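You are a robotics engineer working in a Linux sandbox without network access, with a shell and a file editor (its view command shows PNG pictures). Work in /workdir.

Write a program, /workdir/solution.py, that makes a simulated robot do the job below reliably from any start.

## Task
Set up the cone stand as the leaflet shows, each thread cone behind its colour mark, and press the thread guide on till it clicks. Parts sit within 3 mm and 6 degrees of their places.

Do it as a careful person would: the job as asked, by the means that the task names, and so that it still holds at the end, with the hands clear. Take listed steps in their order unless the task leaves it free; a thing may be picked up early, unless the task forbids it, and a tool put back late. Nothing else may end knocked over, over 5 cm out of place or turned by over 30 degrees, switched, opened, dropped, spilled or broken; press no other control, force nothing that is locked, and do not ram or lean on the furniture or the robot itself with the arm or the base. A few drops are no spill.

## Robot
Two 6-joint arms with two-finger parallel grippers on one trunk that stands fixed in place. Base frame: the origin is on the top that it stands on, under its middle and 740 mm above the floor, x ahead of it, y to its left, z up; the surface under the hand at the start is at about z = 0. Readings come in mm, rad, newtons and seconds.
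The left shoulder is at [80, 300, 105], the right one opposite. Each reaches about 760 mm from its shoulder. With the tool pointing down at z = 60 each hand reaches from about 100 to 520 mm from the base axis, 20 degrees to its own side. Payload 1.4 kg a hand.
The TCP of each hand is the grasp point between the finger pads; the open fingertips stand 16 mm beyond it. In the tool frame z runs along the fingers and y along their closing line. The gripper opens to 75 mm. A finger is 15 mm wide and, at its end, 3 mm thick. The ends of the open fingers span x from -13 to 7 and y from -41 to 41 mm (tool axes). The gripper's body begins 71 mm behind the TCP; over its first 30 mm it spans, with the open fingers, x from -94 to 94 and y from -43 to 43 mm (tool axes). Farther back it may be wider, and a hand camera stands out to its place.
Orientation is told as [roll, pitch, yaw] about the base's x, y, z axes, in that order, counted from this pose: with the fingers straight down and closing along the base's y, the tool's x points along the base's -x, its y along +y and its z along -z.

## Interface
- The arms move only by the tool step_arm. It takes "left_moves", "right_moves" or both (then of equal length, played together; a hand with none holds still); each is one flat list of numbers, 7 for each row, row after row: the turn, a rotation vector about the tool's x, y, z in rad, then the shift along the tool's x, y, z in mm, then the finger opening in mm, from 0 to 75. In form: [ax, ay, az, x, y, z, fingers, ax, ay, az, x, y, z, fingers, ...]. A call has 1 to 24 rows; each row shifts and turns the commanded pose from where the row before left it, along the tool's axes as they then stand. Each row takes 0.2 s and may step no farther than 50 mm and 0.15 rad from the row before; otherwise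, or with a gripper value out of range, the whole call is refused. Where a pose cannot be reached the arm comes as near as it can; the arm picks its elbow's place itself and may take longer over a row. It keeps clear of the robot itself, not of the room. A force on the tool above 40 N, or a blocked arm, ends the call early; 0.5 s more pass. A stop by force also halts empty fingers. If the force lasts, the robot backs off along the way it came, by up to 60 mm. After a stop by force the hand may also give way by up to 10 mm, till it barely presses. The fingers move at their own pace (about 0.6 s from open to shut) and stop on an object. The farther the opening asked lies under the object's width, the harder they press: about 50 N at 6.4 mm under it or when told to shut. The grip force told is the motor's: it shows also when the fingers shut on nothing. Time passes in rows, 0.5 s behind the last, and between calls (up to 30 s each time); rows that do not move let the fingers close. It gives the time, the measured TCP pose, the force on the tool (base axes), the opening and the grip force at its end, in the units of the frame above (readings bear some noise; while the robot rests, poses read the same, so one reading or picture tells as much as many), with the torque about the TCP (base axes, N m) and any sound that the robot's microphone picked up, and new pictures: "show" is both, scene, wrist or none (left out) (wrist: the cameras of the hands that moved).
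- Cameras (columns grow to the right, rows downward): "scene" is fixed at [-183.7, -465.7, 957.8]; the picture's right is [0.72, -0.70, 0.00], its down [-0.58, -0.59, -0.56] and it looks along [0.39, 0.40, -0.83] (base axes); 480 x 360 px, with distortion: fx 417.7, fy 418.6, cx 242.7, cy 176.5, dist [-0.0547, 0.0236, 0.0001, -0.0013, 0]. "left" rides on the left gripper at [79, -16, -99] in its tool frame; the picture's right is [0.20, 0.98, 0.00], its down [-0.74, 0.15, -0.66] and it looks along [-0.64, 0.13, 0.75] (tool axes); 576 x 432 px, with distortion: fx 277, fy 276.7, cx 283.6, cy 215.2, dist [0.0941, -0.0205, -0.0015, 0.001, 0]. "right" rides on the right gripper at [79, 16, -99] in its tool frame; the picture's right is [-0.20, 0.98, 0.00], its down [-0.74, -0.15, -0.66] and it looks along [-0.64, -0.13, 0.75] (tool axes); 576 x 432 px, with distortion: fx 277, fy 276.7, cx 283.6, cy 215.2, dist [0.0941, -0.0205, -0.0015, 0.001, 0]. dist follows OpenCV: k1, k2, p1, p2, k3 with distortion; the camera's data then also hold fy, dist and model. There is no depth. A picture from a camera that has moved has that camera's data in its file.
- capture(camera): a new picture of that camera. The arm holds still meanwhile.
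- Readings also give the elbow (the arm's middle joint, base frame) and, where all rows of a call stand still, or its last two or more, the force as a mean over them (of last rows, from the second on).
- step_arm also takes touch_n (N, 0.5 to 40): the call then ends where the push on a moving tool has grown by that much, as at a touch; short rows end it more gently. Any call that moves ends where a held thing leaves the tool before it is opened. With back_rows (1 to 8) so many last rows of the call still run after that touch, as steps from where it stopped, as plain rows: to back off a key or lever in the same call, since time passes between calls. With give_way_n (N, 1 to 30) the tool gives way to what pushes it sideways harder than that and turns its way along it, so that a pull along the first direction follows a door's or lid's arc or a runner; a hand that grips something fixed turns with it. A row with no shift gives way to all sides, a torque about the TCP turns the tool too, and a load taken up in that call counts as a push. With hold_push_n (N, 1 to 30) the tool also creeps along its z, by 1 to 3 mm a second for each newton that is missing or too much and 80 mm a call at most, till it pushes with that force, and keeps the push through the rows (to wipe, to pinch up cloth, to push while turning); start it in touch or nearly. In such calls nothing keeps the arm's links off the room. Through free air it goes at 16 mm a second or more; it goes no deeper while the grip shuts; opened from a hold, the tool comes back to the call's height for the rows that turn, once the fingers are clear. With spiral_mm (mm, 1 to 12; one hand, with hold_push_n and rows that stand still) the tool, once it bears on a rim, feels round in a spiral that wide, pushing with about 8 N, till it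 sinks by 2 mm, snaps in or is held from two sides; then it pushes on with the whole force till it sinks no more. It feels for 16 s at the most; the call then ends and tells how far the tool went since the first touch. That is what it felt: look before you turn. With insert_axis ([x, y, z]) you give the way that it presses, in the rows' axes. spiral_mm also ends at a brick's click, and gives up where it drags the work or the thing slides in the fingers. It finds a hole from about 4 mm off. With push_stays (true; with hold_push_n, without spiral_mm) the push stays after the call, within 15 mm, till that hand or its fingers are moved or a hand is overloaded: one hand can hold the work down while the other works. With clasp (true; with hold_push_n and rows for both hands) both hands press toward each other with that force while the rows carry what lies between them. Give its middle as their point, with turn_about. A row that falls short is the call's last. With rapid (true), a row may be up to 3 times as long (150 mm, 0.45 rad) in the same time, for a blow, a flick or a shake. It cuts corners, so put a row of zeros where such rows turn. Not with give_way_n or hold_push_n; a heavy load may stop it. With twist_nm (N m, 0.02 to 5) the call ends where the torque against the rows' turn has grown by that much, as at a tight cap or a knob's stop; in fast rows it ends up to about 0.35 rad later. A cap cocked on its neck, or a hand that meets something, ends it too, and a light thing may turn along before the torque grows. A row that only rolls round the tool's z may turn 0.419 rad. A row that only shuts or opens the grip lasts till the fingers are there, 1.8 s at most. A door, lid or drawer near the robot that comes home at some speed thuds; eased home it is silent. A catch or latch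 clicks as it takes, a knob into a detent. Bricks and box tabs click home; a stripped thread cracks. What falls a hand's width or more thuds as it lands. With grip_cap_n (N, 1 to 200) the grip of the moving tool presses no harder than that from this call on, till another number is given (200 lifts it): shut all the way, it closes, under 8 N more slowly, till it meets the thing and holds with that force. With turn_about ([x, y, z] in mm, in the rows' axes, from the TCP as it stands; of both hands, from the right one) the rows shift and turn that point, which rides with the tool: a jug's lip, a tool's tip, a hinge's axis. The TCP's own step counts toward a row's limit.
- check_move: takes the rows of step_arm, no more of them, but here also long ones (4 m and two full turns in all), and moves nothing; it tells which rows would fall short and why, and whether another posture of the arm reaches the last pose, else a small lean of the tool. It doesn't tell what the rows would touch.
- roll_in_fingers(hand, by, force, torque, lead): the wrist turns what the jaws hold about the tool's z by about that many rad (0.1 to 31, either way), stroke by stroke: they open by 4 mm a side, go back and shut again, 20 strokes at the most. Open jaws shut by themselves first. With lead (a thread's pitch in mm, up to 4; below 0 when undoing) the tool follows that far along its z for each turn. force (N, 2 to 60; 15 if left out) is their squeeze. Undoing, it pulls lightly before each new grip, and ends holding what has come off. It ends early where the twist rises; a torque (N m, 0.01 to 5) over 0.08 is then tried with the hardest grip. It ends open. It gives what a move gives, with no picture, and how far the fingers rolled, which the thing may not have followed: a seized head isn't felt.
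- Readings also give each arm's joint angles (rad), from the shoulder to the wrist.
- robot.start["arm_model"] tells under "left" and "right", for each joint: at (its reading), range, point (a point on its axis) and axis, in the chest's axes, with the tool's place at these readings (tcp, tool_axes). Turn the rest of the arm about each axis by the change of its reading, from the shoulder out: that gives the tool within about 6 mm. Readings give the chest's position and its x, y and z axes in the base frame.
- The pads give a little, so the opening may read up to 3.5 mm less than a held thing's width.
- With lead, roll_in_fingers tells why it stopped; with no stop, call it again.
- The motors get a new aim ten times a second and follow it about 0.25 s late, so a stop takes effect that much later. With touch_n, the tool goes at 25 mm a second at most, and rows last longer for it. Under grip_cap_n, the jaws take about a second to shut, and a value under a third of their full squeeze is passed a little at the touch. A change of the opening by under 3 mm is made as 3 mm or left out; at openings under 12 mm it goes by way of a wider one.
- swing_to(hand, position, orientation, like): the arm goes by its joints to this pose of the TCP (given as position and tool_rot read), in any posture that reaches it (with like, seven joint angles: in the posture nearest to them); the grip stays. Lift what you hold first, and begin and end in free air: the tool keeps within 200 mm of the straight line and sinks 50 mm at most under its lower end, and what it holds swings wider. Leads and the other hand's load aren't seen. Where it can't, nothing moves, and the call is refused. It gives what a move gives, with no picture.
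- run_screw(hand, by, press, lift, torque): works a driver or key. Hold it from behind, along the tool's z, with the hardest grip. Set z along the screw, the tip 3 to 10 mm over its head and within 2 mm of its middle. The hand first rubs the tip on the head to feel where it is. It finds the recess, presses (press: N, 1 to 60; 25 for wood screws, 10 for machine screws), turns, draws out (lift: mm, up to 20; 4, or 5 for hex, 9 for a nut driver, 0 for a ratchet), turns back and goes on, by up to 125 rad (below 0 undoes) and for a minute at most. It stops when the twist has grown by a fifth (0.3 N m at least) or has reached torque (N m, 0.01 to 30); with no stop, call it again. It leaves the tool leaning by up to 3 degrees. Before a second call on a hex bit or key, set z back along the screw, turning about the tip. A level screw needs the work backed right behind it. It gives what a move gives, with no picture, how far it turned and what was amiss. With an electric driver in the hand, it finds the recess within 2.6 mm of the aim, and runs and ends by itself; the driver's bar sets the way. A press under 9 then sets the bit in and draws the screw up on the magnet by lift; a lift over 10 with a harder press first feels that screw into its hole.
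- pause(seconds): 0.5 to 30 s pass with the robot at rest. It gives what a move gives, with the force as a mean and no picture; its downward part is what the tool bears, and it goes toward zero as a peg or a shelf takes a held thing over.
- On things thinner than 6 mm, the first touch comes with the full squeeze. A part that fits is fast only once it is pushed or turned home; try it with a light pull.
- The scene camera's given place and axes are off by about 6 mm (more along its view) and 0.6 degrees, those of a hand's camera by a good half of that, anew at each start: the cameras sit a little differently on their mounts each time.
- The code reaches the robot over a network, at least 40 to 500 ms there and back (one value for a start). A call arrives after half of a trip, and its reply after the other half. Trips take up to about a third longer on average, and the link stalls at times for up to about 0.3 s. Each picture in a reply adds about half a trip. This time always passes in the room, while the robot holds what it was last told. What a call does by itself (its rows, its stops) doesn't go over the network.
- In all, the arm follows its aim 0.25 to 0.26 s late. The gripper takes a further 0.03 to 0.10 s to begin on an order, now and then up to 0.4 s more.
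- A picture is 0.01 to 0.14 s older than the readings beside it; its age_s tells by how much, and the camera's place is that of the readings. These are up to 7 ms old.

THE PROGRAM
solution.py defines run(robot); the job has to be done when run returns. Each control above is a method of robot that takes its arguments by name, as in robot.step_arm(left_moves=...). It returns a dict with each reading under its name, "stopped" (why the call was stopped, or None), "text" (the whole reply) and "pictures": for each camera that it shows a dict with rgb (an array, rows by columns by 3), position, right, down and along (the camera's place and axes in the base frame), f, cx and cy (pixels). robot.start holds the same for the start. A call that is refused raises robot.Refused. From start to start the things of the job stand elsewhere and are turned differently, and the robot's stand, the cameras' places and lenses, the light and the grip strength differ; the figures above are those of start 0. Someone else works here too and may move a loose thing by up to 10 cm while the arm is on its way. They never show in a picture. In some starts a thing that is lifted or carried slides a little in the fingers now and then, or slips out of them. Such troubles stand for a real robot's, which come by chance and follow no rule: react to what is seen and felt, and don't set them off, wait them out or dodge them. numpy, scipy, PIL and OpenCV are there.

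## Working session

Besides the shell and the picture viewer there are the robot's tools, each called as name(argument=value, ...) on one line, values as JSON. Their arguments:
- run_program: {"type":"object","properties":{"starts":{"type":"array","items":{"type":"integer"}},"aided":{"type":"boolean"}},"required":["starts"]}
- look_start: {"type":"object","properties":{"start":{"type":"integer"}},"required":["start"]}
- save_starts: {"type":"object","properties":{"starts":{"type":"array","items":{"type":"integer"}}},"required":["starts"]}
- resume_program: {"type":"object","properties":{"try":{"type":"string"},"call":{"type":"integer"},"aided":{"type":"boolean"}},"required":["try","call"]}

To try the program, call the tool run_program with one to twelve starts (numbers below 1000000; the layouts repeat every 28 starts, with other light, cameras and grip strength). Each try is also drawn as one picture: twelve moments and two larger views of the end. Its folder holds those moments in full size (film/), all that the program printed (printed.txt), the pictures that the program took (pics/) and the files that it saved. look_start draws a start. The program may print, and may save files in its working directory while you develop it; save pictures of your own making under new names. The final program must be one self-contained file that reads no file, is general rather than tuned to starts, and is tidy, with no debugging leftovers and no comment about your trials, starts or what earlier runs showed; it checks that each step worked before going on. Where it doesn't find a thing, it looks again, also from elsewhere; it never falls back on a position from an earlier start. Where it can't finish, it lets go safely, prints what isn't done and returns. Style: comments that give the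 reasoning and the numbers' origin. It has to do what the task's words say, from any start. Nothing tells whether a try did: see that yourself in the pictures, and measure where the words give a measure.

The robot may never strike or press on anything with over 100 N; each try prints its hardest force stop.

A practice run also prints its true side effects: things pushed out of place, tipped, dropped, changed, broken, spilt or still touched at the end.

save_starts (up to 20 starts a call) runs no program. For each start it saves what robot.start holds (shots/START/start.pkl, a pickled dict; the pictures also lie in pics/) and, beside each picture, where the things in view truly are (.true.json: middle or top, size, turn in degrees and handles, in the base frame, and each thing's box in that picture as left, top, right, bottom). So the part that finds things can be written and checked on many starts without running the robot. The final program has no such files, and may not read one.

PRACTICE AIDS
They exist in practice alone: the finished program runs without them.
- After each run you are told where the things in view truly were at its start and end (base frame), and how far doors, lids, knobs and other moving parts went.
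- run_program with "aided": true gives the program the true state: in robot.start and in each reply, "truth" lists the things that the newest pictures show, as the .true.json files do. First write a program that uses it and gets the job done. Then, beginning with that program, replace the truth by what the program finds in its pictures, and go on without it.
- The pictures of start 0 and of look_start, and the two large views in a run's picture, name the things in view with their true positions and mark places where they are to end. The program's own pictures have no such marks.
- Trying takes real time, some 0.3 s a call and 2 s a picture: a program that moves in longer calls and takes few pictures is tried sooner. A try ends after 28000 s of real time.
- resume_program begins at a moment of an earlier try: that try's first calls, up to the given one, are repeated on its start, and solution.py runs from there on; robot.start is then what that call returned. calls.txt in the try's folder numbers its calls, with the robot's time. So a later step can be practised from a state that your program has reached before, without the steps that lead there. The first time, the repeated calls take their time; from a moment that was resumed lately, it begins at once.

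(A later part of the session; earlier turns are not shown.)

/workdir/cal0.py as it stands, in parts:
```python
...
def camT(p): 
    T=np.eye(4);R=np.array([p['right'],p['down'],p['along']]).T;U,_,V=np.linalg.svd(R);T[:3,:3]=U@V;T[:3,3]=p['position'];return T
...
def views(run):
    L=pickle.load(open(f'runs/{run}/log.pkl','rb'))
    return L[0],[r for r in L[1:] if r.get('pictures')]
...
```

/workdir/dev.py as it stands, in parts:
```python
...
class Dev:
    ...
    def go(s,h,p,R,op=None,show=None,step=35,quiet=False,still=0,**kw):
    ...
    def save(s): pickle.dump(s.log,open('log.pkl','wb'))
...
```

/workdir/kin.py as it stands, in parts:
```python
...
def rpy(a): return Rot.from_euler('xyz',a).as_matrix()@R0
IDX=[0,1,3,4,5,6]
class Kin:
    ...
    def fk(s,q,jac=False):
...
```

View /workdir/v/a.png

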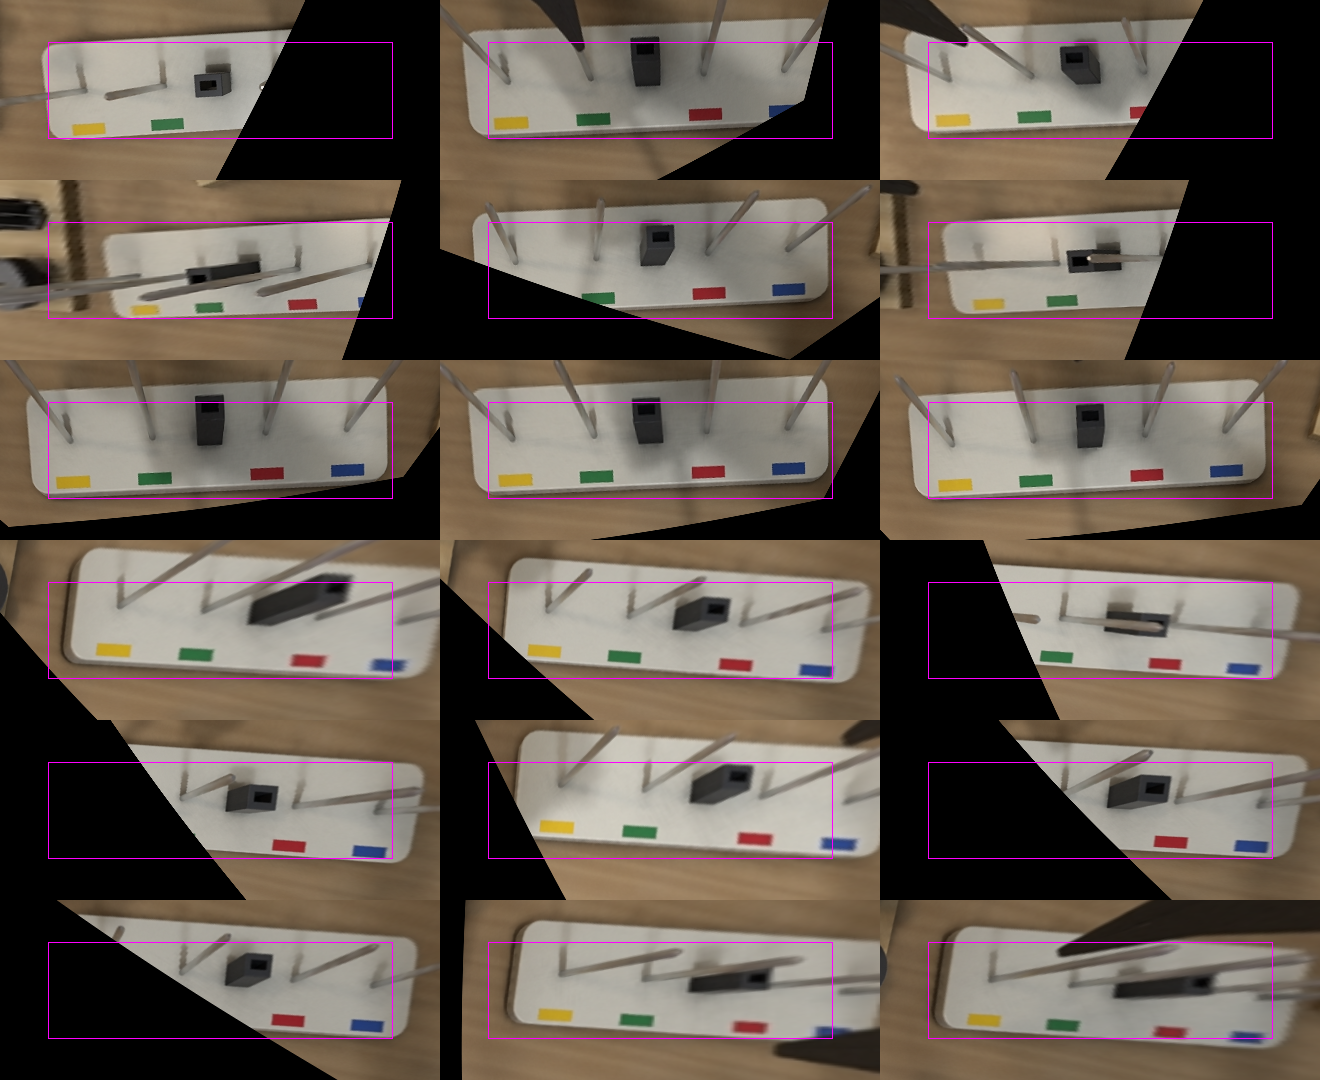

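```bash
cd /workdir; mkdir -p src; cat > src/a_geometry.py <<'E'
import cv2
import numpy as np
from scipy.spatial import ConvexHull
from scipy.spatial.transform import Rotation

DEG = np.pi / 180
UP = np.array([0.0, 0.0, 1.0])


# ---------------------------------------------------------------- poses (4 x 4, mm)

def turn(vector):
    return cv2.Rodrigues(np.asarray(vector, float))[0]


def turn_of(matrix):
    return Rotation.from_matrix(matrix[:3, :3]).as_rotvec()


def pose(place=(0, 0, 0), matrix=np.eye(3)):
    result = np.eye(4)
    result[:3, :3], result[:3, 3] = matrix, place
    return result


def upright(place, yaw=0.0):
    return pose(place, turn(UP * yaw))


def inverse(p):
    return pose(-p[:3, :3].T @ p[:3, 3], p[:3, :3].T)


def apply(p, points):
    return np.asarray(points, float) @ p[:3, :3].T + p[:3, 3]


def shifted(p, by):
    return pose(p[:3, 3] + by, p[:3, :3])


def nudged(p, step):
    """The pose moved by step = (turn, shift), both along its own axes."""
    return p @ pose(step[3:], turn(step[:3]))


def step_between(a, b):
    """The step with nudged(a, step) == b."""
    d = inverse(a) @ b
    return np.r_[turn_of(d), d[:3, 3]]


def between(a, b, t):
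    return nudged(a, t * step_between(a, b))


def yaw_of(p):
    return np.arctan2(p[1, 0], p[0, 0])


def lean_of(p):
    return np.arccos(np.clip(p[2, 2], -1, 1))


def wrap(angle, period=2 * np.pi):
    return (angle + period / 2) % period - period / 2


def norm(v):
    return np.linalg.norm(v, axis=-1)


def unit(v):
    return v / np.maximum(norm(v), 1e-9)[..., None]


def spread(degrees, mm):
    """Covariance of a step, from the standard deviations of its turn and shift."""
    return np.diag(np.r_[np.ones(3) * degrees * DEG, np.ones(3) * mm] ** 2)


# ---------------------------------------------------------------- convex shapes (point sets)

def box(x, y, z):
    return np.array([(a, b, c) for a in x for b in y for c in z], float)


def block(width, depth, *heights):
    return box((-width / 2, width / 2), (-depth / 2, depth / 2), heights)


def lathe(*profile, count=40):
    """Rings about z; the profile lists (radius, height)."""
    a = np.arange(count) * 2 * np.pi / count
    return np.vstack([np.c_[r * np.cos(a), r * np.sin(a), np.full(count, z)] for r, z in profile])


def rounded(width, depth, radius, *heights):
    ring = lathe(*[(radius, z) for z in heights], count=32) @ turn(UP * np.pi / 32).T
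    ring[:, :2] += np.sign(ring[:, :2]) * (width / 2 - radius, depth / 2 - radius)
    return ring
E
cat > src/c_vision.py <<'E'


# ---------------------------------------------------------------- pictures and outline fitting

def ahead_of_lens(c, near=8.0):
    """A convex set in camera coordinates, cut off just in front of the lens."""
    front = c[:, 2] > near
    if front.all() or not front.any():
        return c[front]
    a, b = c[front][:, None], c[~front][None]
    cut = a + (b - a) * ((a[..., 2] - near) / (a[..., 2] - b[..., 2] + 1e-9))[..., None]
    return np.vstack([c[front], cut.reshape(-1, 3)])


def silhouette(c, step):
    """Points on the outline of a convex set, `step` rad apart, and the outline's direction there."""
    c = ahead_of_lens(c)
    if len(c) < 3:
        return np.zeros((0, 3)), np.zeros((0, 3))
    hull = cv2.convexHull((1000 * c[:, :2] / c[:, 2:]).astype(np.float32), returnPoints=False).ravel()
    a, b = c[hull], c[np.roll(hull, -1)]
    ends = np.r_[0, np.cumsum(norm(unit(a) - unit(b)) + 1e-9)]
    count = max(10, int(ends[-1] / step))
    at = (np.arange(count) + 0.5) * ends[-1] / count
    k = np.searchsorted(ends, at) - 1
    t = (at - ends[k]) / (ends[k + 1] - ends[k])
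    t = t * norm(a)[k] / (t * norm(a)[k] + (1 - t) * norm(b)[k])
    return a[k] + (b - a)[k] * t[:, None], unit(b - a)[k]


class View:
    """A picture, the camera pose believed for it, and what is known to hide things in it."""

    def __init__(self, picture, camera):
        self.camera = camera
        self.rgb = cv2.GaussianBlur(np.asarray(picture["rgb"], np.float32), (0, 0), 0.6)
        self.size = np.array(self.rgb.shape[1::-1])
        self.focal = np.array([picture["f"], picture.get("fy", picture["f"])], float)
        self.centre = np.array([picture["cx"], picture["cy"]], float)
        self.dist = np.array(picture.get("dist", np.zeros(5)), float)
        self.depth = np.full(self.rgb.shape[:2], np.inf, np.float32)

    def pixels(self, c):
        n = c[..., :2] / np.maximum(c[..., 2:], 1.0)
        x, y = n[..., 0], n[..., 1]
        k1, k2, p1, p2, k3 = self.dist
        r = np.minimum(x * x + y * y, 2.0)     # the polynomial holds only as far as the picture's corners
        radial = 1 + r * (k1 + r * (k2 + r * k3))
        bent = np.stack([x * radial + 2 * p1 * x * y + p2 * (r + 2 * x * x),
                         y * radial + 2 * p2 * x * y + p1 * (r + 2 * y * y)], -1)
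        return bent * self.focal + self.centre

    def project(self, points):
        return self.pixels(apply(inverse(self.camera), points))

    def rays(self, pixels):
        lens = np.array([[self.focal[0], 0, self.centre[0]], [0, self.focal[1], self.centre[1]], [0, 0, 1]])
        n = cv2.undistortPoints(np.asarray(pixels, float).reshape(-1, 1, 2), lens, self.dist).reshape(-1, 2)
        return np.c_[n, np.ones(len(n))] @ self.camera[:3, :3].T

    def on_level(self, pixels, z):
        d, eye = self.rays(pixels), self.camera[:3, 3]
        return eye + d * ((z - eye[2]) / np.minimum(d[:, 2], -1e-3))[:, None]

    def colours(self, pixels):
        p = pixels.astype(np.float32)
        return cv2.remap(self.rgb, p[..., 0], p[..., 1], cv2.INTER_LINEAR, borderMode=cv2.BORDER_REPLICATE)

    def cover(self, solids, margin=3):
        """Depth map of convex sets (camera coordinates), each grown by `margin` pixels."""
        depth = np.full(self.rgb.shape[:2], np.inf, np.float32)
        for c in sorted(solids, key=lambda s: -norm(s.mean(0))):
            rim = silhouette(c, 0.015)[0]
            if len(rim):
                polygon = np.clip(self.pixels(rim), -3000, 3000).round().astype(np.int32)
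                distance = float(norm(c.mean(0)))
                cv2.fillPoly(depth, [polygon], distance)
                cv2.polylines(depth, [polygon], True, distance, 2 * margin)
        return depth

    def shows(self, c, depth=None, slack=0.0):
        """Which points (camera coordinates) lie in the picture with nothing known in front of them."""
        p = self.pixels(c)
        inside = (c[..., 2] > 9) & (p > 3).all(-1) & (p < self.size - 4).all(-1)
        q = np.clip(p, 0, self.size - 1).round().astype(int)
        return inside & ((self.depth if depth is None else depth)[q[..., 1], q[..., 0]] > norm(c) - slack)


class Outline:
    """The outline of a convex set. `tone` weighs R, G, B so that the inside is the higher."""

    def __init__(self, points, tone, weight=1.0, keep=None, facing=None):
        self.points, self.tone, self.weight = points, np.array(tone, float), weight
        self.keep = keep          # picks the outline points (model coordinates, eye) that are real edges
        self.facing = facing      # a flat face shows only from the side of this normal


class Edges:
    """A model's outline points as one view should show them."""

    def __init__(self, view, model, place, step=5.0):
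        to_camera = inverse(view.camera) @ place
        back = inverse(to_camera)
        eye, rows = back[:3, 3], [np.zeros((0, 11))]
        for index, line in enumerate(model.outlines):
            if line.facing is not None and unit(eye - line.points.mean(0)) @ line.facing < 0.15:
                continue
            c, along = silhouette(apply(to_camera, line.points), step / view.focal[0])
            keep = line.keep(apply(back, c), eye) if line.keep and len(c) else np.ones(len(c), bool)
            rows.append(np.c_[c, along, np.tile([*line.tone, line.weight, index], (len(c), 1))][keep])
        rows = np.vstack(rows)
        depth = view.depth
        if model.screens:
            depth = np.minimum(depth, view.cover([apply(to_camera, s) for s in model.screens], 2))
        rows = rows[view.shows(rows[:, :3], depth, slack=model.slack)]
        self.view, self.tone, self.weight, self.line = view, rows[:, 6:9], rows[:, 9], rows[:, 10].astype(int)
        self.points = apply(back, rows[:, :3])
        self.pixels = view.pixels(rows[:, :3])
        self.tangent = unit(view.pixels(rows[:, :3] + 0.1 * rows[:, 3:6]) - self.pixels)
        self.outward = self.tangent[:, ::-1] * (1, -1)

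    def profile(self, reach):
        """The fall of tone across each point's outline, per pixel, and that fall against the brightness."""
        s = np.arange(-reach - 2, reach + 3.0)
        grid = self.pixels[:, None] + s[None, :, None] * self.outward[:, None]
        colours = sum(self.view.colours(grid + k * self.tangent[:, None]) for k in (-1.2, 0, 1.2)) / 3
        tone = np.einsum("nsc,nc->ns", colours, self.tone)
        level = np.einsum("nsc,nc->ns", colours, np.abs(self.tone))
        fall = tone[:, :-2] - tone[:, 2:]
        return s[1:-1], fall, fall / (level[:, :-2] + level[:, 2:] + 30 * np.abs(self.tone).sum(1)[:, None])

    def measure(self, reach):
        """How far out each edge truly lies (pixels), and whether one was found within reach."""
        if not len(self.points):
            return np.zeros(0), np.zeros(0, bool)
        s, fall, contrast = self.profile(reach)
        peak = (fall[:, 1:-1] >= fall[:, :-2]) & (fall[:, 1:-1] > fall[:, 2:]) & (contrast[:, 1:-1] > FAINTEST)
        merit = peak * np.sqrt(np.clip(contrast[:, 1:-1], 0, 0.2)) * np.exp(-0.5 * (s[1:-1] / reach) ** 2)
        k, n = merit.argmax(1) + 1, np.arange(len(fall))
        before, at, after = fall[n, k - 1], fall[n, k], fall[n, k + 1]
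        fraction = 0.5 * (before - after) / np.minimum(before - 2 * at + after, -1e-6)
        return s[k] + np.clip(fraction, -0.5, 0.5), merit.max(1) > 0


FAINTEST = 0.02    # contrast of the faintest edge that counts; grain and wood figure stay under it


class Model:
    """A thing's outlines, its solids (for hiding and for keeping clear) and the solids that hide its own outlines."""

    def __init__(self, outlines, solids, screens=(), slack=0.0):
        self.outlines, self.solids, self.screens, self.slack = outlines, solids, screens, slack
        self.faces = [np.unique(ConvexHull(s).equations.round(4), axis=0) for s in solids]


class Fit:
    """A model's pose refined on the edges in some views, held to the guess by the covariance `doubt`."""

    def __init__(self, views, model, guess, doubt, reaches=(8, 5, 3, 2), start=None):
        place, prior = guess if start is None else start, np.linalg.inv(doubt)
        for reach in reaches:
            sets = [Edges(view, model, place) for view in views]
            found = [edges.measure(reach) for edges in sets]
            slope = np.vstack([self.slopes(edges, place) for edges in sets])
            offset, seen = (np.concatenate(part) for part in zip(*found))
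            weight = np.concatenate([edges.weight for edges in sets])
            step, drift = np.zeros(6), step_between(guess, place)
            for scale in reach * np.array([1.0, 0.5, 0.3, 0.22, 0.22]):
                trust = seen * weight / (1 + ((offset - slope @ step) / scale) ** 2) ** 2
                trust = trust / (0.5 + 0.15 * reach) ** 2     # neighbouring points err together
                information = (slope.T * trust) @ slope + prior
                step = np.linalg.solve(information, (slope.T * trust) @ offset - prior @ drift)
            place = nudged(place, step)
        self.place, self.doubt, self.sets = place, np.linalg.inv(information), sets
        self.miss = np.where(seen, offset - slope @ step, np.inf)
        self.line = np.concatenate([edges.line for edges in sets])
        met = np.abs(self.miss) < 0.9
        self.count = int(met.sum())
        self.support = float(weight[met].sum() / max(weight.sum(), 1e-9))

    @staticmethod
    def slopes(edges, place):
        """Outward pixels that each outline point moves per unit of the six components of a step."""
        to_camera = inverse(edges.view.camera) @ place
        c = apply(to_camera, edges.points)
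        per_mm = np.stack([((edges.view.pixels(c + 0.05 * axis) - edges.pixels) * edges.outward).sum(1) / 0.05
                           for axis in to_camera[:3, :3].T], 1)
        return np.c_[np.cross(edges.points, per_mm), per_mm]
E
cat > cal1.py <<'E'
import pickle,sys
exec(open('src/a_geometry.py').read()); exec(open('src/c_vision.py').read())
from cal0 import camT, views
DARK=(-1,-1,-1)
G=dict(h=10,L=344,W=96,rad=14,u1=54,u2=132,mv=-38,mw=30,mh=12,sv=0,su1=54,su2=132,sr=3,sw=26,sd=20,sh=34,hw=14.6,hd=8.6,kv=0)
def base_model(g):
    h=g['h'];O=[Outline(rounded(g['L'],g['W'],g['rad'],h),(0,0,1),0.5)]
    for u,t in zip((-g['u2'],-g['u1'],g['u1'],g['u2']),((0,0,-1),(-1,0,0),(0,-1,0),(-1,0,0))):
        O.append(Outline(block(g['mw'],g['mh'],h)+(u,g['mv'],0),t))
    sock=block(g['sw'],g['sd'],h,g['sh'])+(0,g['kv'],0)
    O.append(Outline(sock,DARK)); O.append(Outline(block(g['hw'],g['hd'],g['sh'])+(0,g['kv'],0),DARK))
    sp=[lathe((g['sr'],h),(g['sr'],81),(1.3,84),count=16)+(u,g['sv'],0) for u in (-g['su2'],-g['su1'],g['su1'],g['su2'])]
    for s in sp: O.append(Outline(s,(0,0,-1),0.3))
    return Model(O,[sock])
def draw(view,fit,s=2,k=0):
    im=cv2.resize(view.rgb.astype(np.uint8),None,fx=s,fy=s,interpolation=cv2.INTER_CUBIC)
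    e=fit.sets[k];o=sum(len(x.points) for x in fit.sets[:k])
    for p,m in zip(e.pixels,fit.miss[o:]):
        cv2.circle(im,tuple(np.round(((p+.5)*s-.5)*8).astype(int)),8,(0,255,0) if abs(m)<.9 else (255,0,0),-1,cv2.LINE_AA,3)
    return im[::-1,::-1]
def coarse(view,T):
    u,v=np.meshgrid(np.arange(-260,260,2.),np.arange(-130,130,2.))
    X=apply(T,np.stack([u,v,0*u+10],-1));c=apply(inverse(view.camera),X);ok=view.shows(c);im=np.log(view.colours(view.pixels(c))+10)
    br=im[...,2]-im[...,0];lum=im.mean(-1)
    plate=np.where(ok&(lum>4.1),np.clip((br+0.33)*6,-1,1),0).astype(np.float32)
    best=None
    for a in np.arange(-8,9,2)*DEG:
        x,y=np.meshgrid(np.arange(-190,191,2.),np.arange(-70,71,2.));p=x*np.cos(a)+y*np.sin(a);q=-x*np.sin(a)+y*np.cos(a)
        d=np.maximum(abs(p)-172,abs(q)-48);t=(np.where(d<0,1,-1)*(abs(d)<14)).astype(np.float32)
        r=cv2.matchTemplate(plate,t,cv2.TM_CCORR);_,m,_,l=cv2.minMaxLoc(r)
        if best is None or m>best[0]: best=(m,a,l)
    return T@upright((-260+190+2*best[2][0],-130+70+2*best[2][1],0),best[1])
if __name__=='__main__':
    M=base_model(G);out=[];ims=[]
    for run in sys.argv[1:]:
        st,V=views(run);B=[t for t in st['truth'] if t['name']=='cone stand base'][0];T=upright((*B['centre'][:2],0),B['yaw']*DEG)
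        for r in V:
            p=r['pictures'][r['hand']];v=View(p,camT(p));g=coarse(v,T)
            f=Fit([v],M,g,spread(4,15),(14,10,7,5,3,2,2))
            print('%.2f'%f.support,end=' ');out.append((run,r,T,f.place,f.support))
            if len(ims)<6: ims.append(draw(v,f,1))
        print()
    pickle.dump(out,open('cal1.pkl','wb'))
    cv2.imwrite('v/a.png',np.vstack([np.hstack(ims[:3]),np.hstack(ims[3:6])])[...,::-1])
E
time python3 cal1.py 005_start3 005_start14 005_start25
```

```text
0.74 0.69 0.68 0.62 0.61 0.72 0.68 0.76 0.76 0.58 0.30 0.62 0.67 0.65 0.62 0.54 0.61 0.63 0.65 0.71 0.68 0.60 0.51 0.70 0.60 0.66 0.20 0.74 0.66 0.71 0.68 0.60 0.70 0.71 0.78 0.71 0.64 0.77 0.57 0.65 0.67 0.70 
0.65 0.42 0.75 0.67 0.65 0.63 0.74 0.71 0.51 0.58 0.56 0.61 0.56 0.60 0.59 0.67 0.58 0.58 0.58 0.68 0.68 0.57 0.66 0.55 0.70 0.61 0.62 0.66 0.65 0.63 0.60 0.50 0.68 0.58 0.65 0.68 0.56 0.62 0.70 0.58 0.73 0.70 
0.67 0.61 0.51 0.62 0.69 0.42 0.70 0.58 0.72 0.35 0.66 0.72 0.67 0.63 0.64 0.31 0.48 0.60 0.63 0.63 0.69 0.69 0.60 0.52 0.55 0.72 0.67 0.61 0.61 0.61 0.43 0.70 0.64 0.72 0.46 0.33 0.58 0.69 0.75 0.49 0.76 0.64 
real	0m5.972s
user	0m5.578s
sys	0m0.464s
```

View /workdir/v/a.png

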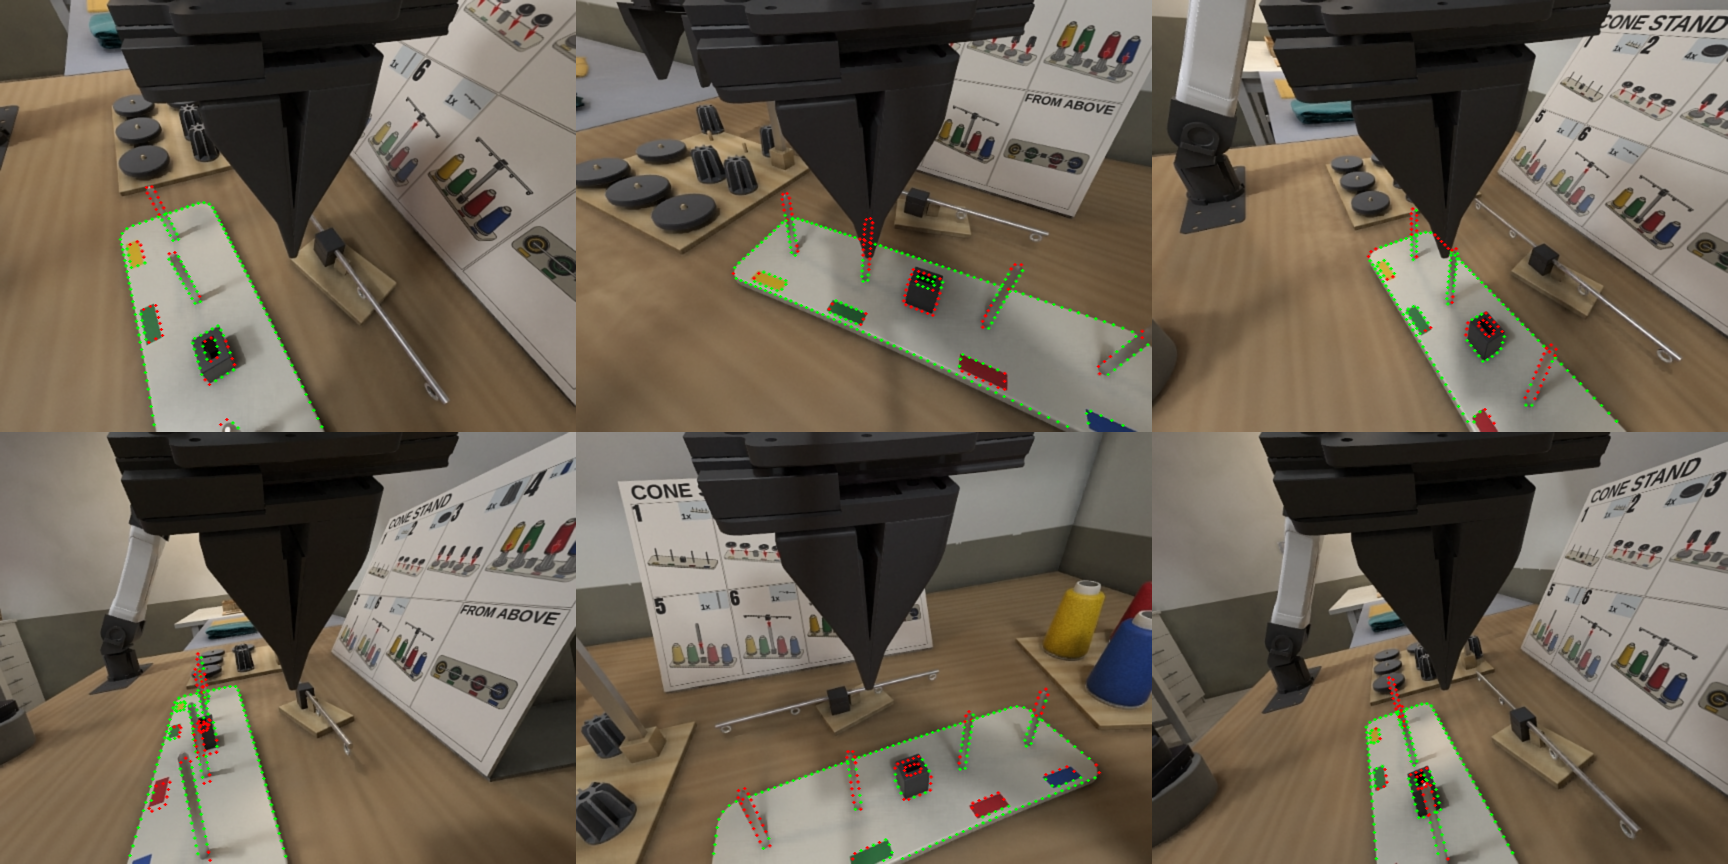

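```bash
cd /workdir; cat > geo.py <<'E'
# offline: refine model dimensions jointly with per-item poses
from scipy.spatial import cKDTree
def refine(make,g,free,items,doubt,iters=3,reaches=(3,2,2),minsup=0.45):
    g=dict(g)
    for it in range(iters):
        M=make(g);Ms=[make({**g,k:g[k]+0.2}) for k in free];H=np.eye(len(free))*0.01;b=np.zeros(len(free));sup=[];rs=[]
        for item in items:
            vs,guess=item[0],item[1]
            f=Fit(vs,M,guess,doubt,reaches,start=item[2]);item[2]=f.place;sup.append(f.support)
            if f.support<minsup: continue
            Jp=np.vstack([Fit.slopes(e,f.place) for e in f.sets]);Jg=[]
            for e in f.sets:
                tc=inverse(e.view.camera)@f.place;J=np.zeros((len(e.points),len(free)))
                for li in set(e.line):
                    m=e.line==li
                    def dist(MM):
                        c,a=silhouette(apply(tc,MM.outlines[li].points),1.0/277);p=e.view.pixels(c);t=unit(e.view.pixels(c+.1*a)-p);k=cKDTree(p).query(e.pixels[m])[1]
                        return ((p[k]-e.pixels[m])*t[k][:,::-1]*(1,-1)).sum(1)
                    d0=None
                    for j,MM in enumerate(Ms):
                        if np.array_equal(MM.outlines[li].points,M.outlines[li].points): continue
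                        if d0 is None: d0=dist(M)
                        J[m,j]=(dist(MM)-d0)/0.2
                Jg.append(J)
            Jg=np.vstack(Jg);ok=np.isfinite(f.miss);r=f.miss[ok];Jp=Jp[ok];Jg=Jg[ok]
            w=np.concatenate([e.weight for e in f.sets])[ok]/(1+(r/(0.9 if it<iters-2 else 0.5))**2)**2
            A=(Jp.T*w)@Jp+np.linalg.inv(doubt)*.6;B=(Jp.T*w)@Jg
            H+=(Jg.T*w)@Jg-B.T@np.linalg.solve(A,B);b+=(Jg.T*w)@r-B.T@np.linalg.solve(A,(Jp.T*w)@r-.6*np.linalg.solve(doubt,step_between(guess,f.place)));rs.append(r)
        d=np.linalg.solve(H,b)
        for k,x in zip(free,d): g[k]+=x
    print('support %.2f'%np.median(sup),'mad %.2f'%np.median(abs(np.concatenate(rs))),' '.join('%s=%.2f'%(k,g[k]) for k in free))
    return g
E
cat > cal2.py <<'E'
from cal1 import *
exec(open('geo.py').read())
out=pickle.load(open('cal1.pkl','rb'))
items=[]
for run,r,T,P,s in out:
    if s>0.55:
        p=r['pictures'][r['hand']];items.append([[View(p,camT(p))],P,P])
free=[k for k in G if k not in('L',)]
g=refine(base_model,G,free,items[::2],spread(4,15),6)
g=refine(base_model,g,free,items[1::2],spread(4,15),4)
E
time python3 cal2.py
```

```text
support 0.85 mad 0.13 h=9.43 W=95.71 rad=16.68 u1=54.16 u2=132.49 mv=-37.87 mw=31.81 mh=10.86 sv=0.68 su1=54.18 su2=132.50 sr=3.00 sw=23.74 sd=19.51 sh=36.48 hw=14.23 hd=8.29 kv=0.75
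support 0.88 mad 0.11 h=9.31 W=95.84 rad=16.73 u1=54.19 u2=132.46 mv=-37.89 mw=31.88 mh=10.87 sv=0.62 su1=54.19 su2=132.47 sr=2.98 sw=23.46 sd=19.41 sh=37.23 hw=14.24 hd=8.13 kv=0.68
real	0m12.508s
user	0m12.123s
sys	0m0.576s
```

```bash
cd /workdir; cat > cal2.py <<'E'
from cal1 import *
exec(open('geo.py').read())
out=pickle.load(open('cal1.pkl','rb'))
G=dict(h=9.3,L=344,W=96,L2=344,W2=96,z0=0.5,rad=17,u1=54,u2=132,mv=-38.4,mw=32,mh=11,sv=0,su1=54,su2=132,sr=3,sw=23.4,sd=19.4,sh=37,hw=14.2,hd=8.2,kv=0,he=9.3,hf=9.3,st=84,sc=81,tr=1.3,hz=37)
def base_model(g):
    h=g['h'];pl=rounded(g['L'],g['W'],g['rad'],0,g['he']);p2=rounded(g['L2'],g['W2'],g['rad'],g['z0'],9)
    O=[Outline(pl,(-0.4,0,1),0.7,keep=lambda p,e:p[:,2]>8),Outline(p2,(-0.7,0,1),0.2,keep=lambda p,e:p[:,2]<3)]
    for u,t in zip((-g['u2'],-g['u1'],g['u1'],g['u2']),((0,0,-1),(-1,0,0),(0,-1,0),(-1,0,0))):
        O.append(Outline(block(g['mw'],g['mh'],h)+(u,g['mv'],0),t))
    sock=block(g['sw'],g['sd'],g['hf'],g['sh'])+(0,g['kv'],0)
    O.append(Outline(sock,DARK)); O.append(Outline(block(g['hw'],g['hd'],g['hz'])+(0,g['kv'],0),DARK))
    sp=[lathe((g['sr'],g['hf']),(g['sr'],g['sc']),(g['tr'],g['st']),count=16)+(u,g['sv'],0) for u in (-g['su2'],-g['su1'],g['su1'],g['su2'])]
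    for s in sp: O.append(Outline(s,(0,0,-1),0.3))
    return Model(O,[sock])
if __name__=='__main__':
  items=[]
  for run,r,T,P,s in out:
    if s>0.55:
        p=r['pictures'][r['hand']];items.append([[View(p,camT(p))],P,P])
  free=[k for k in G if k not in('u2','sv','st','tr')]
  g=refine(base_model,G,free,items[::2],spread(4,15),5)
  g=refine(base_model,g,free,items[1::2],spread(4,15),4)
  M=base_model(g);res=[];n=np.zeros((12,3))
  for run,r,T,P,s in out:
    p=r['pictures'][r['hand']];v=View(p,camT(p));f=Fit([v],M,P,spread(4,15),(8,5,3,2,2));res.append((run,r,T,f.place,f.support,f.doubt))
    for l in range(12):
        m=f.miss[f.line==l];n[l]+=len(m),(abs(m)<.9).sum(),(m[abs(m)<.9]**2).sum()
  print((n[:,1]/n[:,0]).round(2),np.sqrt(n[:,2]/n[:,1]).round(2))
  pickle.dump(res,open('cal2.pkl','wb'))
E
time python3 cal2.py
cat > cal3.py <<'E'
from cal1 import *
from kin import Kin,rpy,IDX
from scipy.optimize import least_squares
res=pickle.load(open('cal2.pkl','rb'))
np.set_printoptions(suppress=True,linewidth=200,precision=2)
for run in ('005_start3','005_start14','005_start25'):
  st,_=views(run)
  for h in ('right','left'):
    K=Kin(st['arm_model'][h],np.array(st['chest position']));D=[]
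    for rn,r,T,P,s,dt in res:
        if rn!=run or r['hand']!=h or s<0.72: continue
        C=camT(r['pictures'][h]);Ct=T@inverse(P)@C
        tool=pose(r[h+'_position'],rpy(r[h+'_tool_rot']));M=inverse(tool)@C;q=np.array(r[h+'_joint angles'])[IDX]
        D.append((q,tool,M,Ct,T))
    E=np.array([np.r_[turn_of((Ct@inverse(M))@inverse(tool))/DEG,(Ct@inverse(M))[:3,3]-tool[:3,3]] for q,tool,M,Ct,T in D])
    print(run,h,len(D),'world err mean',E.mean(0),'sd',E.std(0),' fk-vs-read',np.abs(np.array([K.fk(q)[0]-tool[:3,3] for q,tool,*_ in D])).max(0),'M sd',np.array([d[2][:3,3] for d in D]).std(0))
    def f(x,mode):
        o=[]
        for q,tool,M,Ct,T in D:
            dq=x[:6]*DEG
            if mode>0:
                p,R,J,P=K.fk(q,True);g=np.array([J[2,1],J[2,2],J[2,3],J[2,4]])/300;dq=dq.copy();dq[1:5]+=g*x[15:19]*DEG
            A=pose(*K.fk(q+dq))@inverse(pose(*K.fk(q)))@tool@nudged(M,np.r_[x[6:9]*DEG,x[9:12]])
            Bq=nudged(T,np.r_[0,0,x[12]*DEG,x[13],x[14],0])@inverse(T)@Ct
            o.append(np.r_[turn_of(Bq@inverse(A))/DEG*5,Bq[:3,3]-A[:3,3]])
        return np.r_[np.ravel(o),x[:6]/5,x[6:9]/.5,x[9:12]/4,x[12:15]/.4,x[15:]/5]
    for mode in (0,1):
        s=least_squares(f,np.zeros(19),args=(mode,),loss='soft_l1',f_scale=2);e=s.fun[:len(D)*6].reshape(-1,6)/[5,5,5,1,1,1]
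        print('   dq',s.x[:6],'cam',s.x[6:12],'flex',s.x[15:],'res',e.std(0))
E
python3 cal3.py
```

```text
support 0.90 mad 0.08 h=9.33 L=343.58 W=95.54 L2=343.72 W2=95.27 z0=0.41 rad=16.40 u1=53.99 mv=-38.37 mw=31.82 mh=10.85 su1=54.00 su2=132.05 sr=2.99 sw=23.62 sd=19.56 sh=36.91 hw=14.18 hd=8.20 kv=0.09 he=8.58 hf=9.56 sc=80.37 hz=37.43
support 0.89 mad 0.08 h=9.40 L=343.40 W=95.56 L2=343.68 W2=95.25 z0=0.52 rad=16.43 u1=53.98 mv=-38.35 mw=31.78 mh=10.83 su1=53.98 su2=132.01 sr=2.97 sw=23.55 sd=19.53 sh=36.99 hw=14.17 hd=8.14 kv=0.08 he=8.69 hf=9.69 sc=79.67 hz=37.56
[0.94 0.89 0.95 0.97 0.97 0.98 0.88 0.84 0.49 0.59 0.6  0.44] [0.12 0.25 0.16 0.13 0.15 0.16 0.21 0.22 0.25 0.24 0.24 0.26]
005_start3 right 25 world err mean [ 0.04  2.57 -2.93 -0.54 -3.37 -5.29] sd [0.98 0.55 0.4  1.61 3.78 3.05]  fk-vs-read [0.36 0.59 0.62] M sd [0.45 0.47 0.21]
   dq [-1.25  0.59  0.3   1.4  -1.31  2.57] cam [-0.2  -0.28 -0.12 -0.65  0.41  3.98] flex [0. 0. 0. 0.] res [0.25 0.21 0.19 1.06 0.66 1.54]
   dq [-1.26  0.62 -1.61  1.6  -1.21  2.54] cam [-0.08 -0.17 -0.03 -0.61 -0.5   4.42] flex [-0.11 -1.74 -0.11  1.25] res [0.23 0.2  0.18 0.89 0.59 1.33]
005_start3 left 15 world err mean [-0.31  4.5   3.43 -4.95 11.9  -9.5 ] sd [0.49 0.46 0.52 1.25 1.72 1.54]  fk-vs-read [0.61 0.54 0.46] M sd [0.28 0.17 0.17]
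   dq [-1.79 -0.32  1.14  1.32 -2.27  4.09] cam [-0.25  0.13  0.06  0.11 -5.6  -1.97] flex [0. 0. 0. 0.] res [0.1  0.09 0.1  0.64 0.51 0.67]
   dq [-1.76 -1.11  2.2   1.03 -2.18  4.16] cam [-0.3   0.05 -0.    0.12 -5.38 -1.45] flex [-0.57  0.83 -1.37 -0.99] res [0.05 0.08 0.09 0.54 0.33 0.36]
005_start14 right 25 world err mean [-2.83  0.54  0.24  5.48 -6.45 -4.47] sd [0.39 0.83 0.33 2.74 3.8  1.51]  fk-vs-read [0.54 0.55 0.72] M sd [0.44 0.45 0.31]
   dq [0.58 0.17 0.35 1.77 2.15 0.07] cam [ 0.02  0.05  0.09 -0.51  0.02  3.81] flex [0. 0. 0. 0.] res [0.09 0.17 0.14 0.79 1.05 0.52]
   dq [ 0.48  0.49 -1.9   2.27  2.17  0.08] cam [-0.01  0.07  0.12 -0.56 -1.74  5.3 ] flex [-0.05 -1.58 -0.14 -0.33] res [0.08 0.12 0.14 0.67 1.06 0.57]
005_start14 left 16 world err mean [ 1.12 -2.    0.46 -3.35 -2.37 -0.89] sd [0.19 0.18 0.2  0.9  1.11 0.81]  fk-vs-read [0.6  0.5  0.82] M sd [0.16 0.24 0.15]
   dq [ 0.96  0.04  0.73 -1.05  2.04 -0.15] cam [ 0.17  0.23  0.36 -3.39  1.81 -1.97] flex [0. 0. 0. 0.] res [0.15 0.08 0.13 0.72 0.45 0.54]
   dq [ 0.94 -0.58  1.03 -1.19  2.07 -0.17] cam [ 0.19  0.19  0.32 -3.49  1.81 -1.5 ] flex [-0.41  0.2  -0.7  -0.13] res [0.1  0.08 0.13 0.68 0.44 0.48]
005_start25 right 24 world err mean [-1.37  1.66 -1.54 -0.95 -2.02 -8.57] sd [0.6  0.59 0.16 2.92 2.32 1.81]  fk-vs-read [0.42 0.4  0.52] M sd [0.32 0.24 0.22]
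   dq [-0.77  0.51  0.33  1.21  0.26  1.62] cam [ 0.02 -0.18 -0.27  3.02 -2.46  4.97] flex [0. 0. 0. 0.] res [0.21 0.14 0.15 0.8  0.76 1.17]
   dq [-0.78  0.23 -1.27  1.39  0.26  1.59] cam [ 0.04 -0.17 -0.27  3.   -3.08  5.33] flex [-0.39 -1.5   0.15  0.14] res [0.2  0.13 0.14 0.69 0.74 1.19]
005_start25 left 14 world err mean [ 1.39 -2.28 -0.06  3.11 -4.59 -2.26] sd [0.09 0.25 0.2  1.37 1.46 1.54]  fk-vs-read [0.57 0.49 0.67] M sd [0.24 0.21 0.17]
   dq [ 1.27  0.38  0.12 -0.83  2.08 -0.86] cam [-0.25  0.38  0.29  0.49  0.96  3.77] flex [0. 0. 0. 0.] res [0.23 0.11 0.23 1.15 0.63 1.07]
   dq [ 1.31 -0.12  1.7  -1.37  2.18 -0.9 ] cam [-0.12  0.33  0.23  0.89  1.89  3.  ] flex [-0.46  1.3  -1.36  1.76] res [0.19 0.15 0.2  1.19 0.6  0.82]
real	0m14.478s
user	0m13.986s
sys	0m0.672s
```

```bash
cd /workdir; cat > cal4.py <<'E'
from cal1 import *
from kin import Kin,rpy,IDX
from scipy.optimize import least_squares
res=pickle.load(open('cal2.pkl','rb'))
np.set_printoptions(suppress=True,linewidth=200,precision=2)
S=[]
for run in ('005_start3','005_start14','005_start25'):
  L=pickle.load(open(f'runs/{run}/log.pkl','rb'));st=L[0]
  for h in ('right','left'):
    K=Kin(st['arm_model'][h],np.array(st['chest position']));D=[]
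    for rn,r,T,P,s,dt in res:
        if rn!=run or r['hand']!=h or s<0.78: continue
        i=[x['clock'] for x in L].index(r['clock'])
        C=camT(r['pictures'][h]);P=P@upright((0,0,-0.6))
        tool=pose(r[h+'_position'],rpy(r[h+'_tool_rot']));q=np.array(r[h+'_joint angles'])[IDX];qp=np.array(L[i-1][h+'_joint angles'])[IDX]
        p,R,J,PP=K.fk(q,True)
        D.append(dict(q=q,tool=tool,fk=pose(p,R),C=C,obs=inverse(C)@P,T=T,J=J,PP=PP,sg=np.sign(q-qp),W=np.linalg.cholesky(np.linalg.inv(dt+spread(.05,.25))).T))
    M=np.mean([inverse(d['tool'])@d['C'] for d in D],0);U,_,V=np.linalg.svd(M[:3,:3]);M[:3,:3]=U@V
    if run=='005_start3':
        print(h,M[:3,3]);print(np.array([np.r_[step_between(d['tool']@M,d['C'])*([57.3]*3+[1]*3),step_between(d['fk']@M,d['C'])*([57.3]*3+[1]*3)] for d in D[:6]]))
    S.append((K,D,M,run,h))
def resid(x,K,D,M,src,mode):
    o=[];raw=[]
    for d in D:
        dq=x[:6]*DEG
        J=d['J'];PP=d['PP'];A_=J[3:].T
        if 'f' in mode:
            ms=[(0.5*(PP[1]+PP[2]),1.3,2),(0.5*(PP[2]+PP[3]),1.0,3),(PP[4],0.4,4),(d['tool'][:3,3]-110*d['tool'][:3,2],1.0,6)]
            tau=np.array([sum(m*9.81e-3*(np.cross(c-PP[j],-UP)@A_[j]) for c,m,n in ms if j<n) for j in range(6)])
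            dq=dq+tau*np.r_[0,x[15:19],0]*DEG
        if 'b' in mode: dq=dq-d['sg']*x[19:25]*DEG
        cam={'cam':d['C'],'tool':d['tool']@M,'fk':d['fk']@M}[src]
        A=pose(*K.fk(d['q']+dq))@inverse(d['fk'])@nudged(cam,np.r_[x[6:9]*DEG,x[9:12]])
        e=step_between(A@d['obs'],nudged(d['T'],np.r_[0,0,x[12]*DEG,x[13],x[14],0]));o.append(d['W']@e);raw.append(e)
    return np.r_[np.ravel(o),x[:6]/3,x[6:9]/.35,x[9:12]/3.5,x[12:15]/.4,x[15:19]/.5,x[19:]/.2],np.array(raw)
for src,mode in (('cam',''),('tool',''),('fk',''),('cam','f'),('fk','f'),('fk','b'),('fk','fb')):
    print(src,mode,end=': ')
    for K,D,M,run,h in S:
        s=least_squares(lambda x:resid(x,K,D,M,src,mode)[0],np.zeros(25),loss='soft_l1',f_scale=2,max_nfev=12)
        print('%.2f'%np.sqrt(np.mean(s.fun[:6*len(D)]**2)),end=' ')
        if mode=='fb': print(s.x[:6],s.x[9:12],s.x[15:19],s.x[19:])
    print()
E
time python3 cal4.py
```

```text
right [ 78.81  15.77 -98.54]
[[ 0.02 -0.08  0.01 -0.41 -0.14 -0.03  0.01  0.01 -0.07 -0.28  0.33 -0.34]
 [ 0.    0.05 -0.01 -0.24  0.25  0.41  0.04 -0.06 -0.02 -0.27  0.22 -0.2 ]
 [ 0.05  0.09 -0.   -0.41 -0.12 -0.11 -0.03  0.02  0.01 -0.25  0.24 -0.24]
 [ 0.04  0.07  0.06 -0.64 -0.24 -0.45 -0.04 -0.04  0.07 -0.39 -0.2  -0.79]
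 [-0.05  0.01 -0.04  0.52 -0.02  0.28 -0.04 -0.04 -0.11  0.55  0.12  0.26]
 [ 0.03 -0.02  0.04 -0.66 -0.29 -0.58  0.01  0.04  0.14 -0.67 -0.28 -0.45]]
left [ 78.83 -17.03 -99.38]
[[-0.08  0.    0.02  0.04 -0.08 -0.11  0.04 -0.02  0.05  0.05  0.34 -0.21]
 [ 0.04 -0.02 -0.01 -0.02 -0.22 -0.2   0.03 -0.05 -0.04 -0.33  0.13 -0.56]
 [ 0.01  0.08 -0.01 -0.38  0.05  0.07  0.    0.05  0.   -0.12  0.27 -0.16]
 [ 0.05  0.04  0.09 -0.21  0.24  0.09  0.03 -0.    0.05 -0.17  0.32 -0.05]
 [-0.02 -0.03  0.05  0.24  0.31  0.17  0.05  0.05 -0.03  0.11 -0.05  0.03]
 [-0.    0.04 -0.   -0.    0.05  0.23 -0.01  0.06  0.12  0.56  0.35  0.18]]
cam : 2.69 1.39 2.32 1.76 1.96 2.68 
tool : 2.76 1.31 2.35 1.82 1.84 2.62 
fk : 2.80 1.52 2.60 1.84 2.10 2.66 
cam f: 2.31 1.55 1.43 1.51 1.68 2.32 
fk f: 2.46 2.02 1.68 1.73 1.79 2.33 
fk b: 2.43 1.22 2.08 1.48 1.95 2.41 
fk fb: 2.21 [-1.88  0.59 -1.34  2.26 -1.78  2.95] [ 1.57 -3.03  3.74] [0.04 0.15 0.5  0.57] [ 0.11  0.16  0.02  0.02 -0.   -0.02]
1.67 [-1.47 -0.94  1.24  0.86 -2.43  2.71] [-0.06 -1.35 -1.75] [ 0.07  0.09 -0.1  -0.19] [ 0.07  0.05  0.04  0.    0.05 -0.  ]
3.06 [-0.38  1.94 -0.03  1.29  2.07  0.25] [0.34 0.93 1.51] [-0.13 -0.07  0.55  0.82] [ 0.23 -0.   -0.08 -0.12 -0.01 -0.  ]
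1.45 [ 0.5  -0.01  0.48 -1.14  1.62  0.5 ] [-4.09  2.87 -2.62] [0.04 0.03 0.33 0.63] [ 0.08 -0.02  0.02 -0.02  0.02  0.05]
1.64 [-1.58 -0.15  0.89  1.38 -0.33  1.78] [ 4.45 -3.14  3.69] [ 0.07 -0.09  0.76  0.73] [ 0.09  0.03  0.01  0.02  0.02 -0.  ]
2.25 [ 0.53  0.48  0.41 -0.84  1.27 -0.19] [-0.85  0.64  2.83] [ 0.02 -0.13  0.74  0.74] [ 0.12 -0.02  0.02  0.04 -0.01 -0.  ]

real	1m18.977s
user	1m18.960s
sys	0m0.172s
```

```bash
cd /workdir; cat > cal5.py <<'E'
from cal2 import *
res=pickle.load(open('cal2.pkl','rb'))
np.set_printoptions(suppress=True,linewidth=200,precision=3)
g={**G,**dict(h=9.40,L=343.40,W=95.56,L2=343.68,W2=95.25,z0=0.52,rad=16.43,mv=-38.35,mw=31.78,mh=10.83,sw=23.55,sd=19.53,sh=36.99,hw=14.17,hd=8.14,he=8.69,hf=9.69,sc=79.67,hz=37.56)}
M=base_model(g)
for run in ('005_start3','005_start14','005_start25'):
  for h in ('right','left'):
    H=np.zeros((6,6));b=np.zeros(6);ss=0;n=0
    for rn,r,T,P,s,dt in res:
        if rn!=run or r['hand']!=h or s<0.78: continue
        p=r['pictures'][h];v=View(p,camT(p));f=Fit([v],M,P,spread(4,15),(3,2,2));e=f.sets[0]
        Jp=Fit.slopes(e,f.place);c=apply(inverse(v.camera)@f.place,e.points);nn=c[:,:2]/c[:,2:];r2=(nn**2).sum(1)
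        o=e.outward;Jg=np.c_[o[:,0]*nn[:,0],o[:,1]*nn[:,1],o[:,0],o[:,1],277*r2*(o*nn).sum(1),277*r2**2*(o*nn).sum(1)]
        ok=abs(f.miss)<.6;rr=f.miss[ok];Jp=Jp[ok];Jg=Jg[ok];w=e.weight[ok]/(1+(rr/.4)**2)
        A=(Jp.T*w)@Jp;B=(Jp.T*w)@Jg;H+=(Jg.T*w)@Jg-B.T@np.linalg.solve(A,B);b+=(Jg.T*w)@rr-B.T@np.linalg.solve(A,(Jp.T*w)@rr);ss+=(w*rr**2).sum();n+=w.sum()
    d=np.linalg.solve(H,b);print(run,h,d,'sd',0.15*np.sqrt(np.diag(np.linalg.inv(H))),'gain %.3f'%(d@b/ss),p['f'],p['cx'],p['dist'])
E
python3 cal5.py
```

```text
005_start3 right [-0.508  0.07  -0.039 -0.75  -0.    -0.   ] sd [0.149 0.154 0.065 0.173 0.001 0.001] gain 0.014 277.0 283.6 [ 0.094 -0.021 -0.002  0.001  0.   ]
005_start3 left [ 0.01  -0.086 -0.278  0.235 -0.001  0.002] sd [0.213 0.272 0.16  0.31  0.002 0.002] gain 0.008 277.0 283.6 [ 0.094 -0.021 -0.002  0.001  0.   ]
005_start14 right [ 0.045  0.154 -0.166  0.007  0.    -0.   ] sd [0.149 0.15  0.059 0.181 0.001 0.   ] gain 0.010 277.0 283.6 [ 0.094 -0.021 -0.002  0.001  0.   ]
005_start14 left [ 0.487 -0.489 -0.308 -0.006  0.001  0.003] sd [0.272 0.285 0.174 0.202 0.003 0.004] gain 0.018 277.0 283.6 [ 0.094 -0.021 -0.002  0.001  0.   ]
005_start25 right [ 0.285  0.255 -0.282  0.189  0.     0.001] sd [0.164 0.16  0.086 0.221 0.001 0.001] gain 0.015 277.0 283.6 [ 0.094 -0.021 -0.002  0.001  0.   ]
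005_start25 left [-0.239 -0.015 -0.093 -0.519  0.001 -0.   ] sd [0.262 0.285 0.125 0.299 0.001 0.001] gain 0.007 277.0 283.6 [ 0.094 -0.021 -0.002  0.001  0.   ]
```

```bash
cd /workdir; cat > solution.py <<'E'
import sys; sys.path.insert(0,'/workdir')
from dev import *
def run(robot):
    D=Dev(robot); rng=np.random.default_rng(1); out=open('out.txt','w')
    def g(*a,**k): return D.go(*a,quiet=True,**k)
    def cap(h):
        r=robot.capture(camera=h); print(list(r.keys()),file=out); r['hand']=h; D.log.append(r)
    for h in ('right','left'):
        sg=1 if h=='left' else -1
        g(h,D.cmd[h][0]+[0,0,45],pose(0,15)); g(h,[300,sg*300,240],pose(0,35))
    g('left',[230,160,200],pose(-70,50)); g('right',[260,-120,170],pose(0,10))
    for op in (75,55,35,15,0):
        g('left',*D.cmd['left'],op=op,still=2,show='wrist'); g('right',*D.cmd['right'],op=op,still=2,show='wrist')
    g('left',[200,60,150],pose(-85,45))
    for yaw,op in ((0,75),(0,10),(-45,75),(45,75),(90,75),(90,10),(135,75)):
        g('right',[270,-140,135],pose(yaw,0),op=op,still=2); cap('left')
    g('right',[270,-140,135],pose(0,0),op=0); g('left',[230,160,200],pose(-70,50))
    # small steps
    h='right'; p,R=np.array([270.,-140,135]),pose(30,5); g(h,p,R)
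    for ax in range(3):
        for st in (0.4,-0.4):
            s=[]
            for i in range(10):
                p=p+np.eye(3)[ax]*st; r=g(h,p,R); s.append(r[h+'_position'][ax]-p[ax])
            print('axis',ax,st,np.round(s,1),file=out)
    for i in range(3): r=g(h,p,R,still=4); print('still',np.round(r[h+'_position']-p,1),r[h+'_force'],file=out)
    # touch the table
    g(h,[170,-120,135],pose(90,0)); p=np.array([170.,-120,35]); R=pose(90,0); g(h,p,R)
    for i in range(14):
        p=p-[0,0,2.5]; r=g(h,p,R,still=2); print('press',p[2],r[h+'_position'],r[h+'_force'],r[h+'_tool_rot'],r['stopped'],file=out)
    p[2]=45; g(h,p,R)
    r=g(h,p-[0,0,45],R,step=3,touch_n=6); print(r['text'],file=out)
    D.cmd[h]=(np.array(r[h+'_position']),rpy(r[h+'_tool_rot'])); r=g(h,p,R); print('after',np.round(r[h+'_position']-p,1),file=out)
    r=g(h,p-[0,0,45],R,step=3,touch_n=3); print(r['stopped'],r[h+'_position'],r[h+'_force'],file=out)
    D.cmd[h]=(np.array(r[h+'_position']),rpy(r[h+'_tool_rot'])); r=g(h,p,R); print('after',np.round(r[h+'_position']-p,1),file=out)
    print(robot.check_move(right_moves=[0,0,0,0,150,0,0])['text'],file=out)
    D.save(); out.close()
E
```

```text
(no output)
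```

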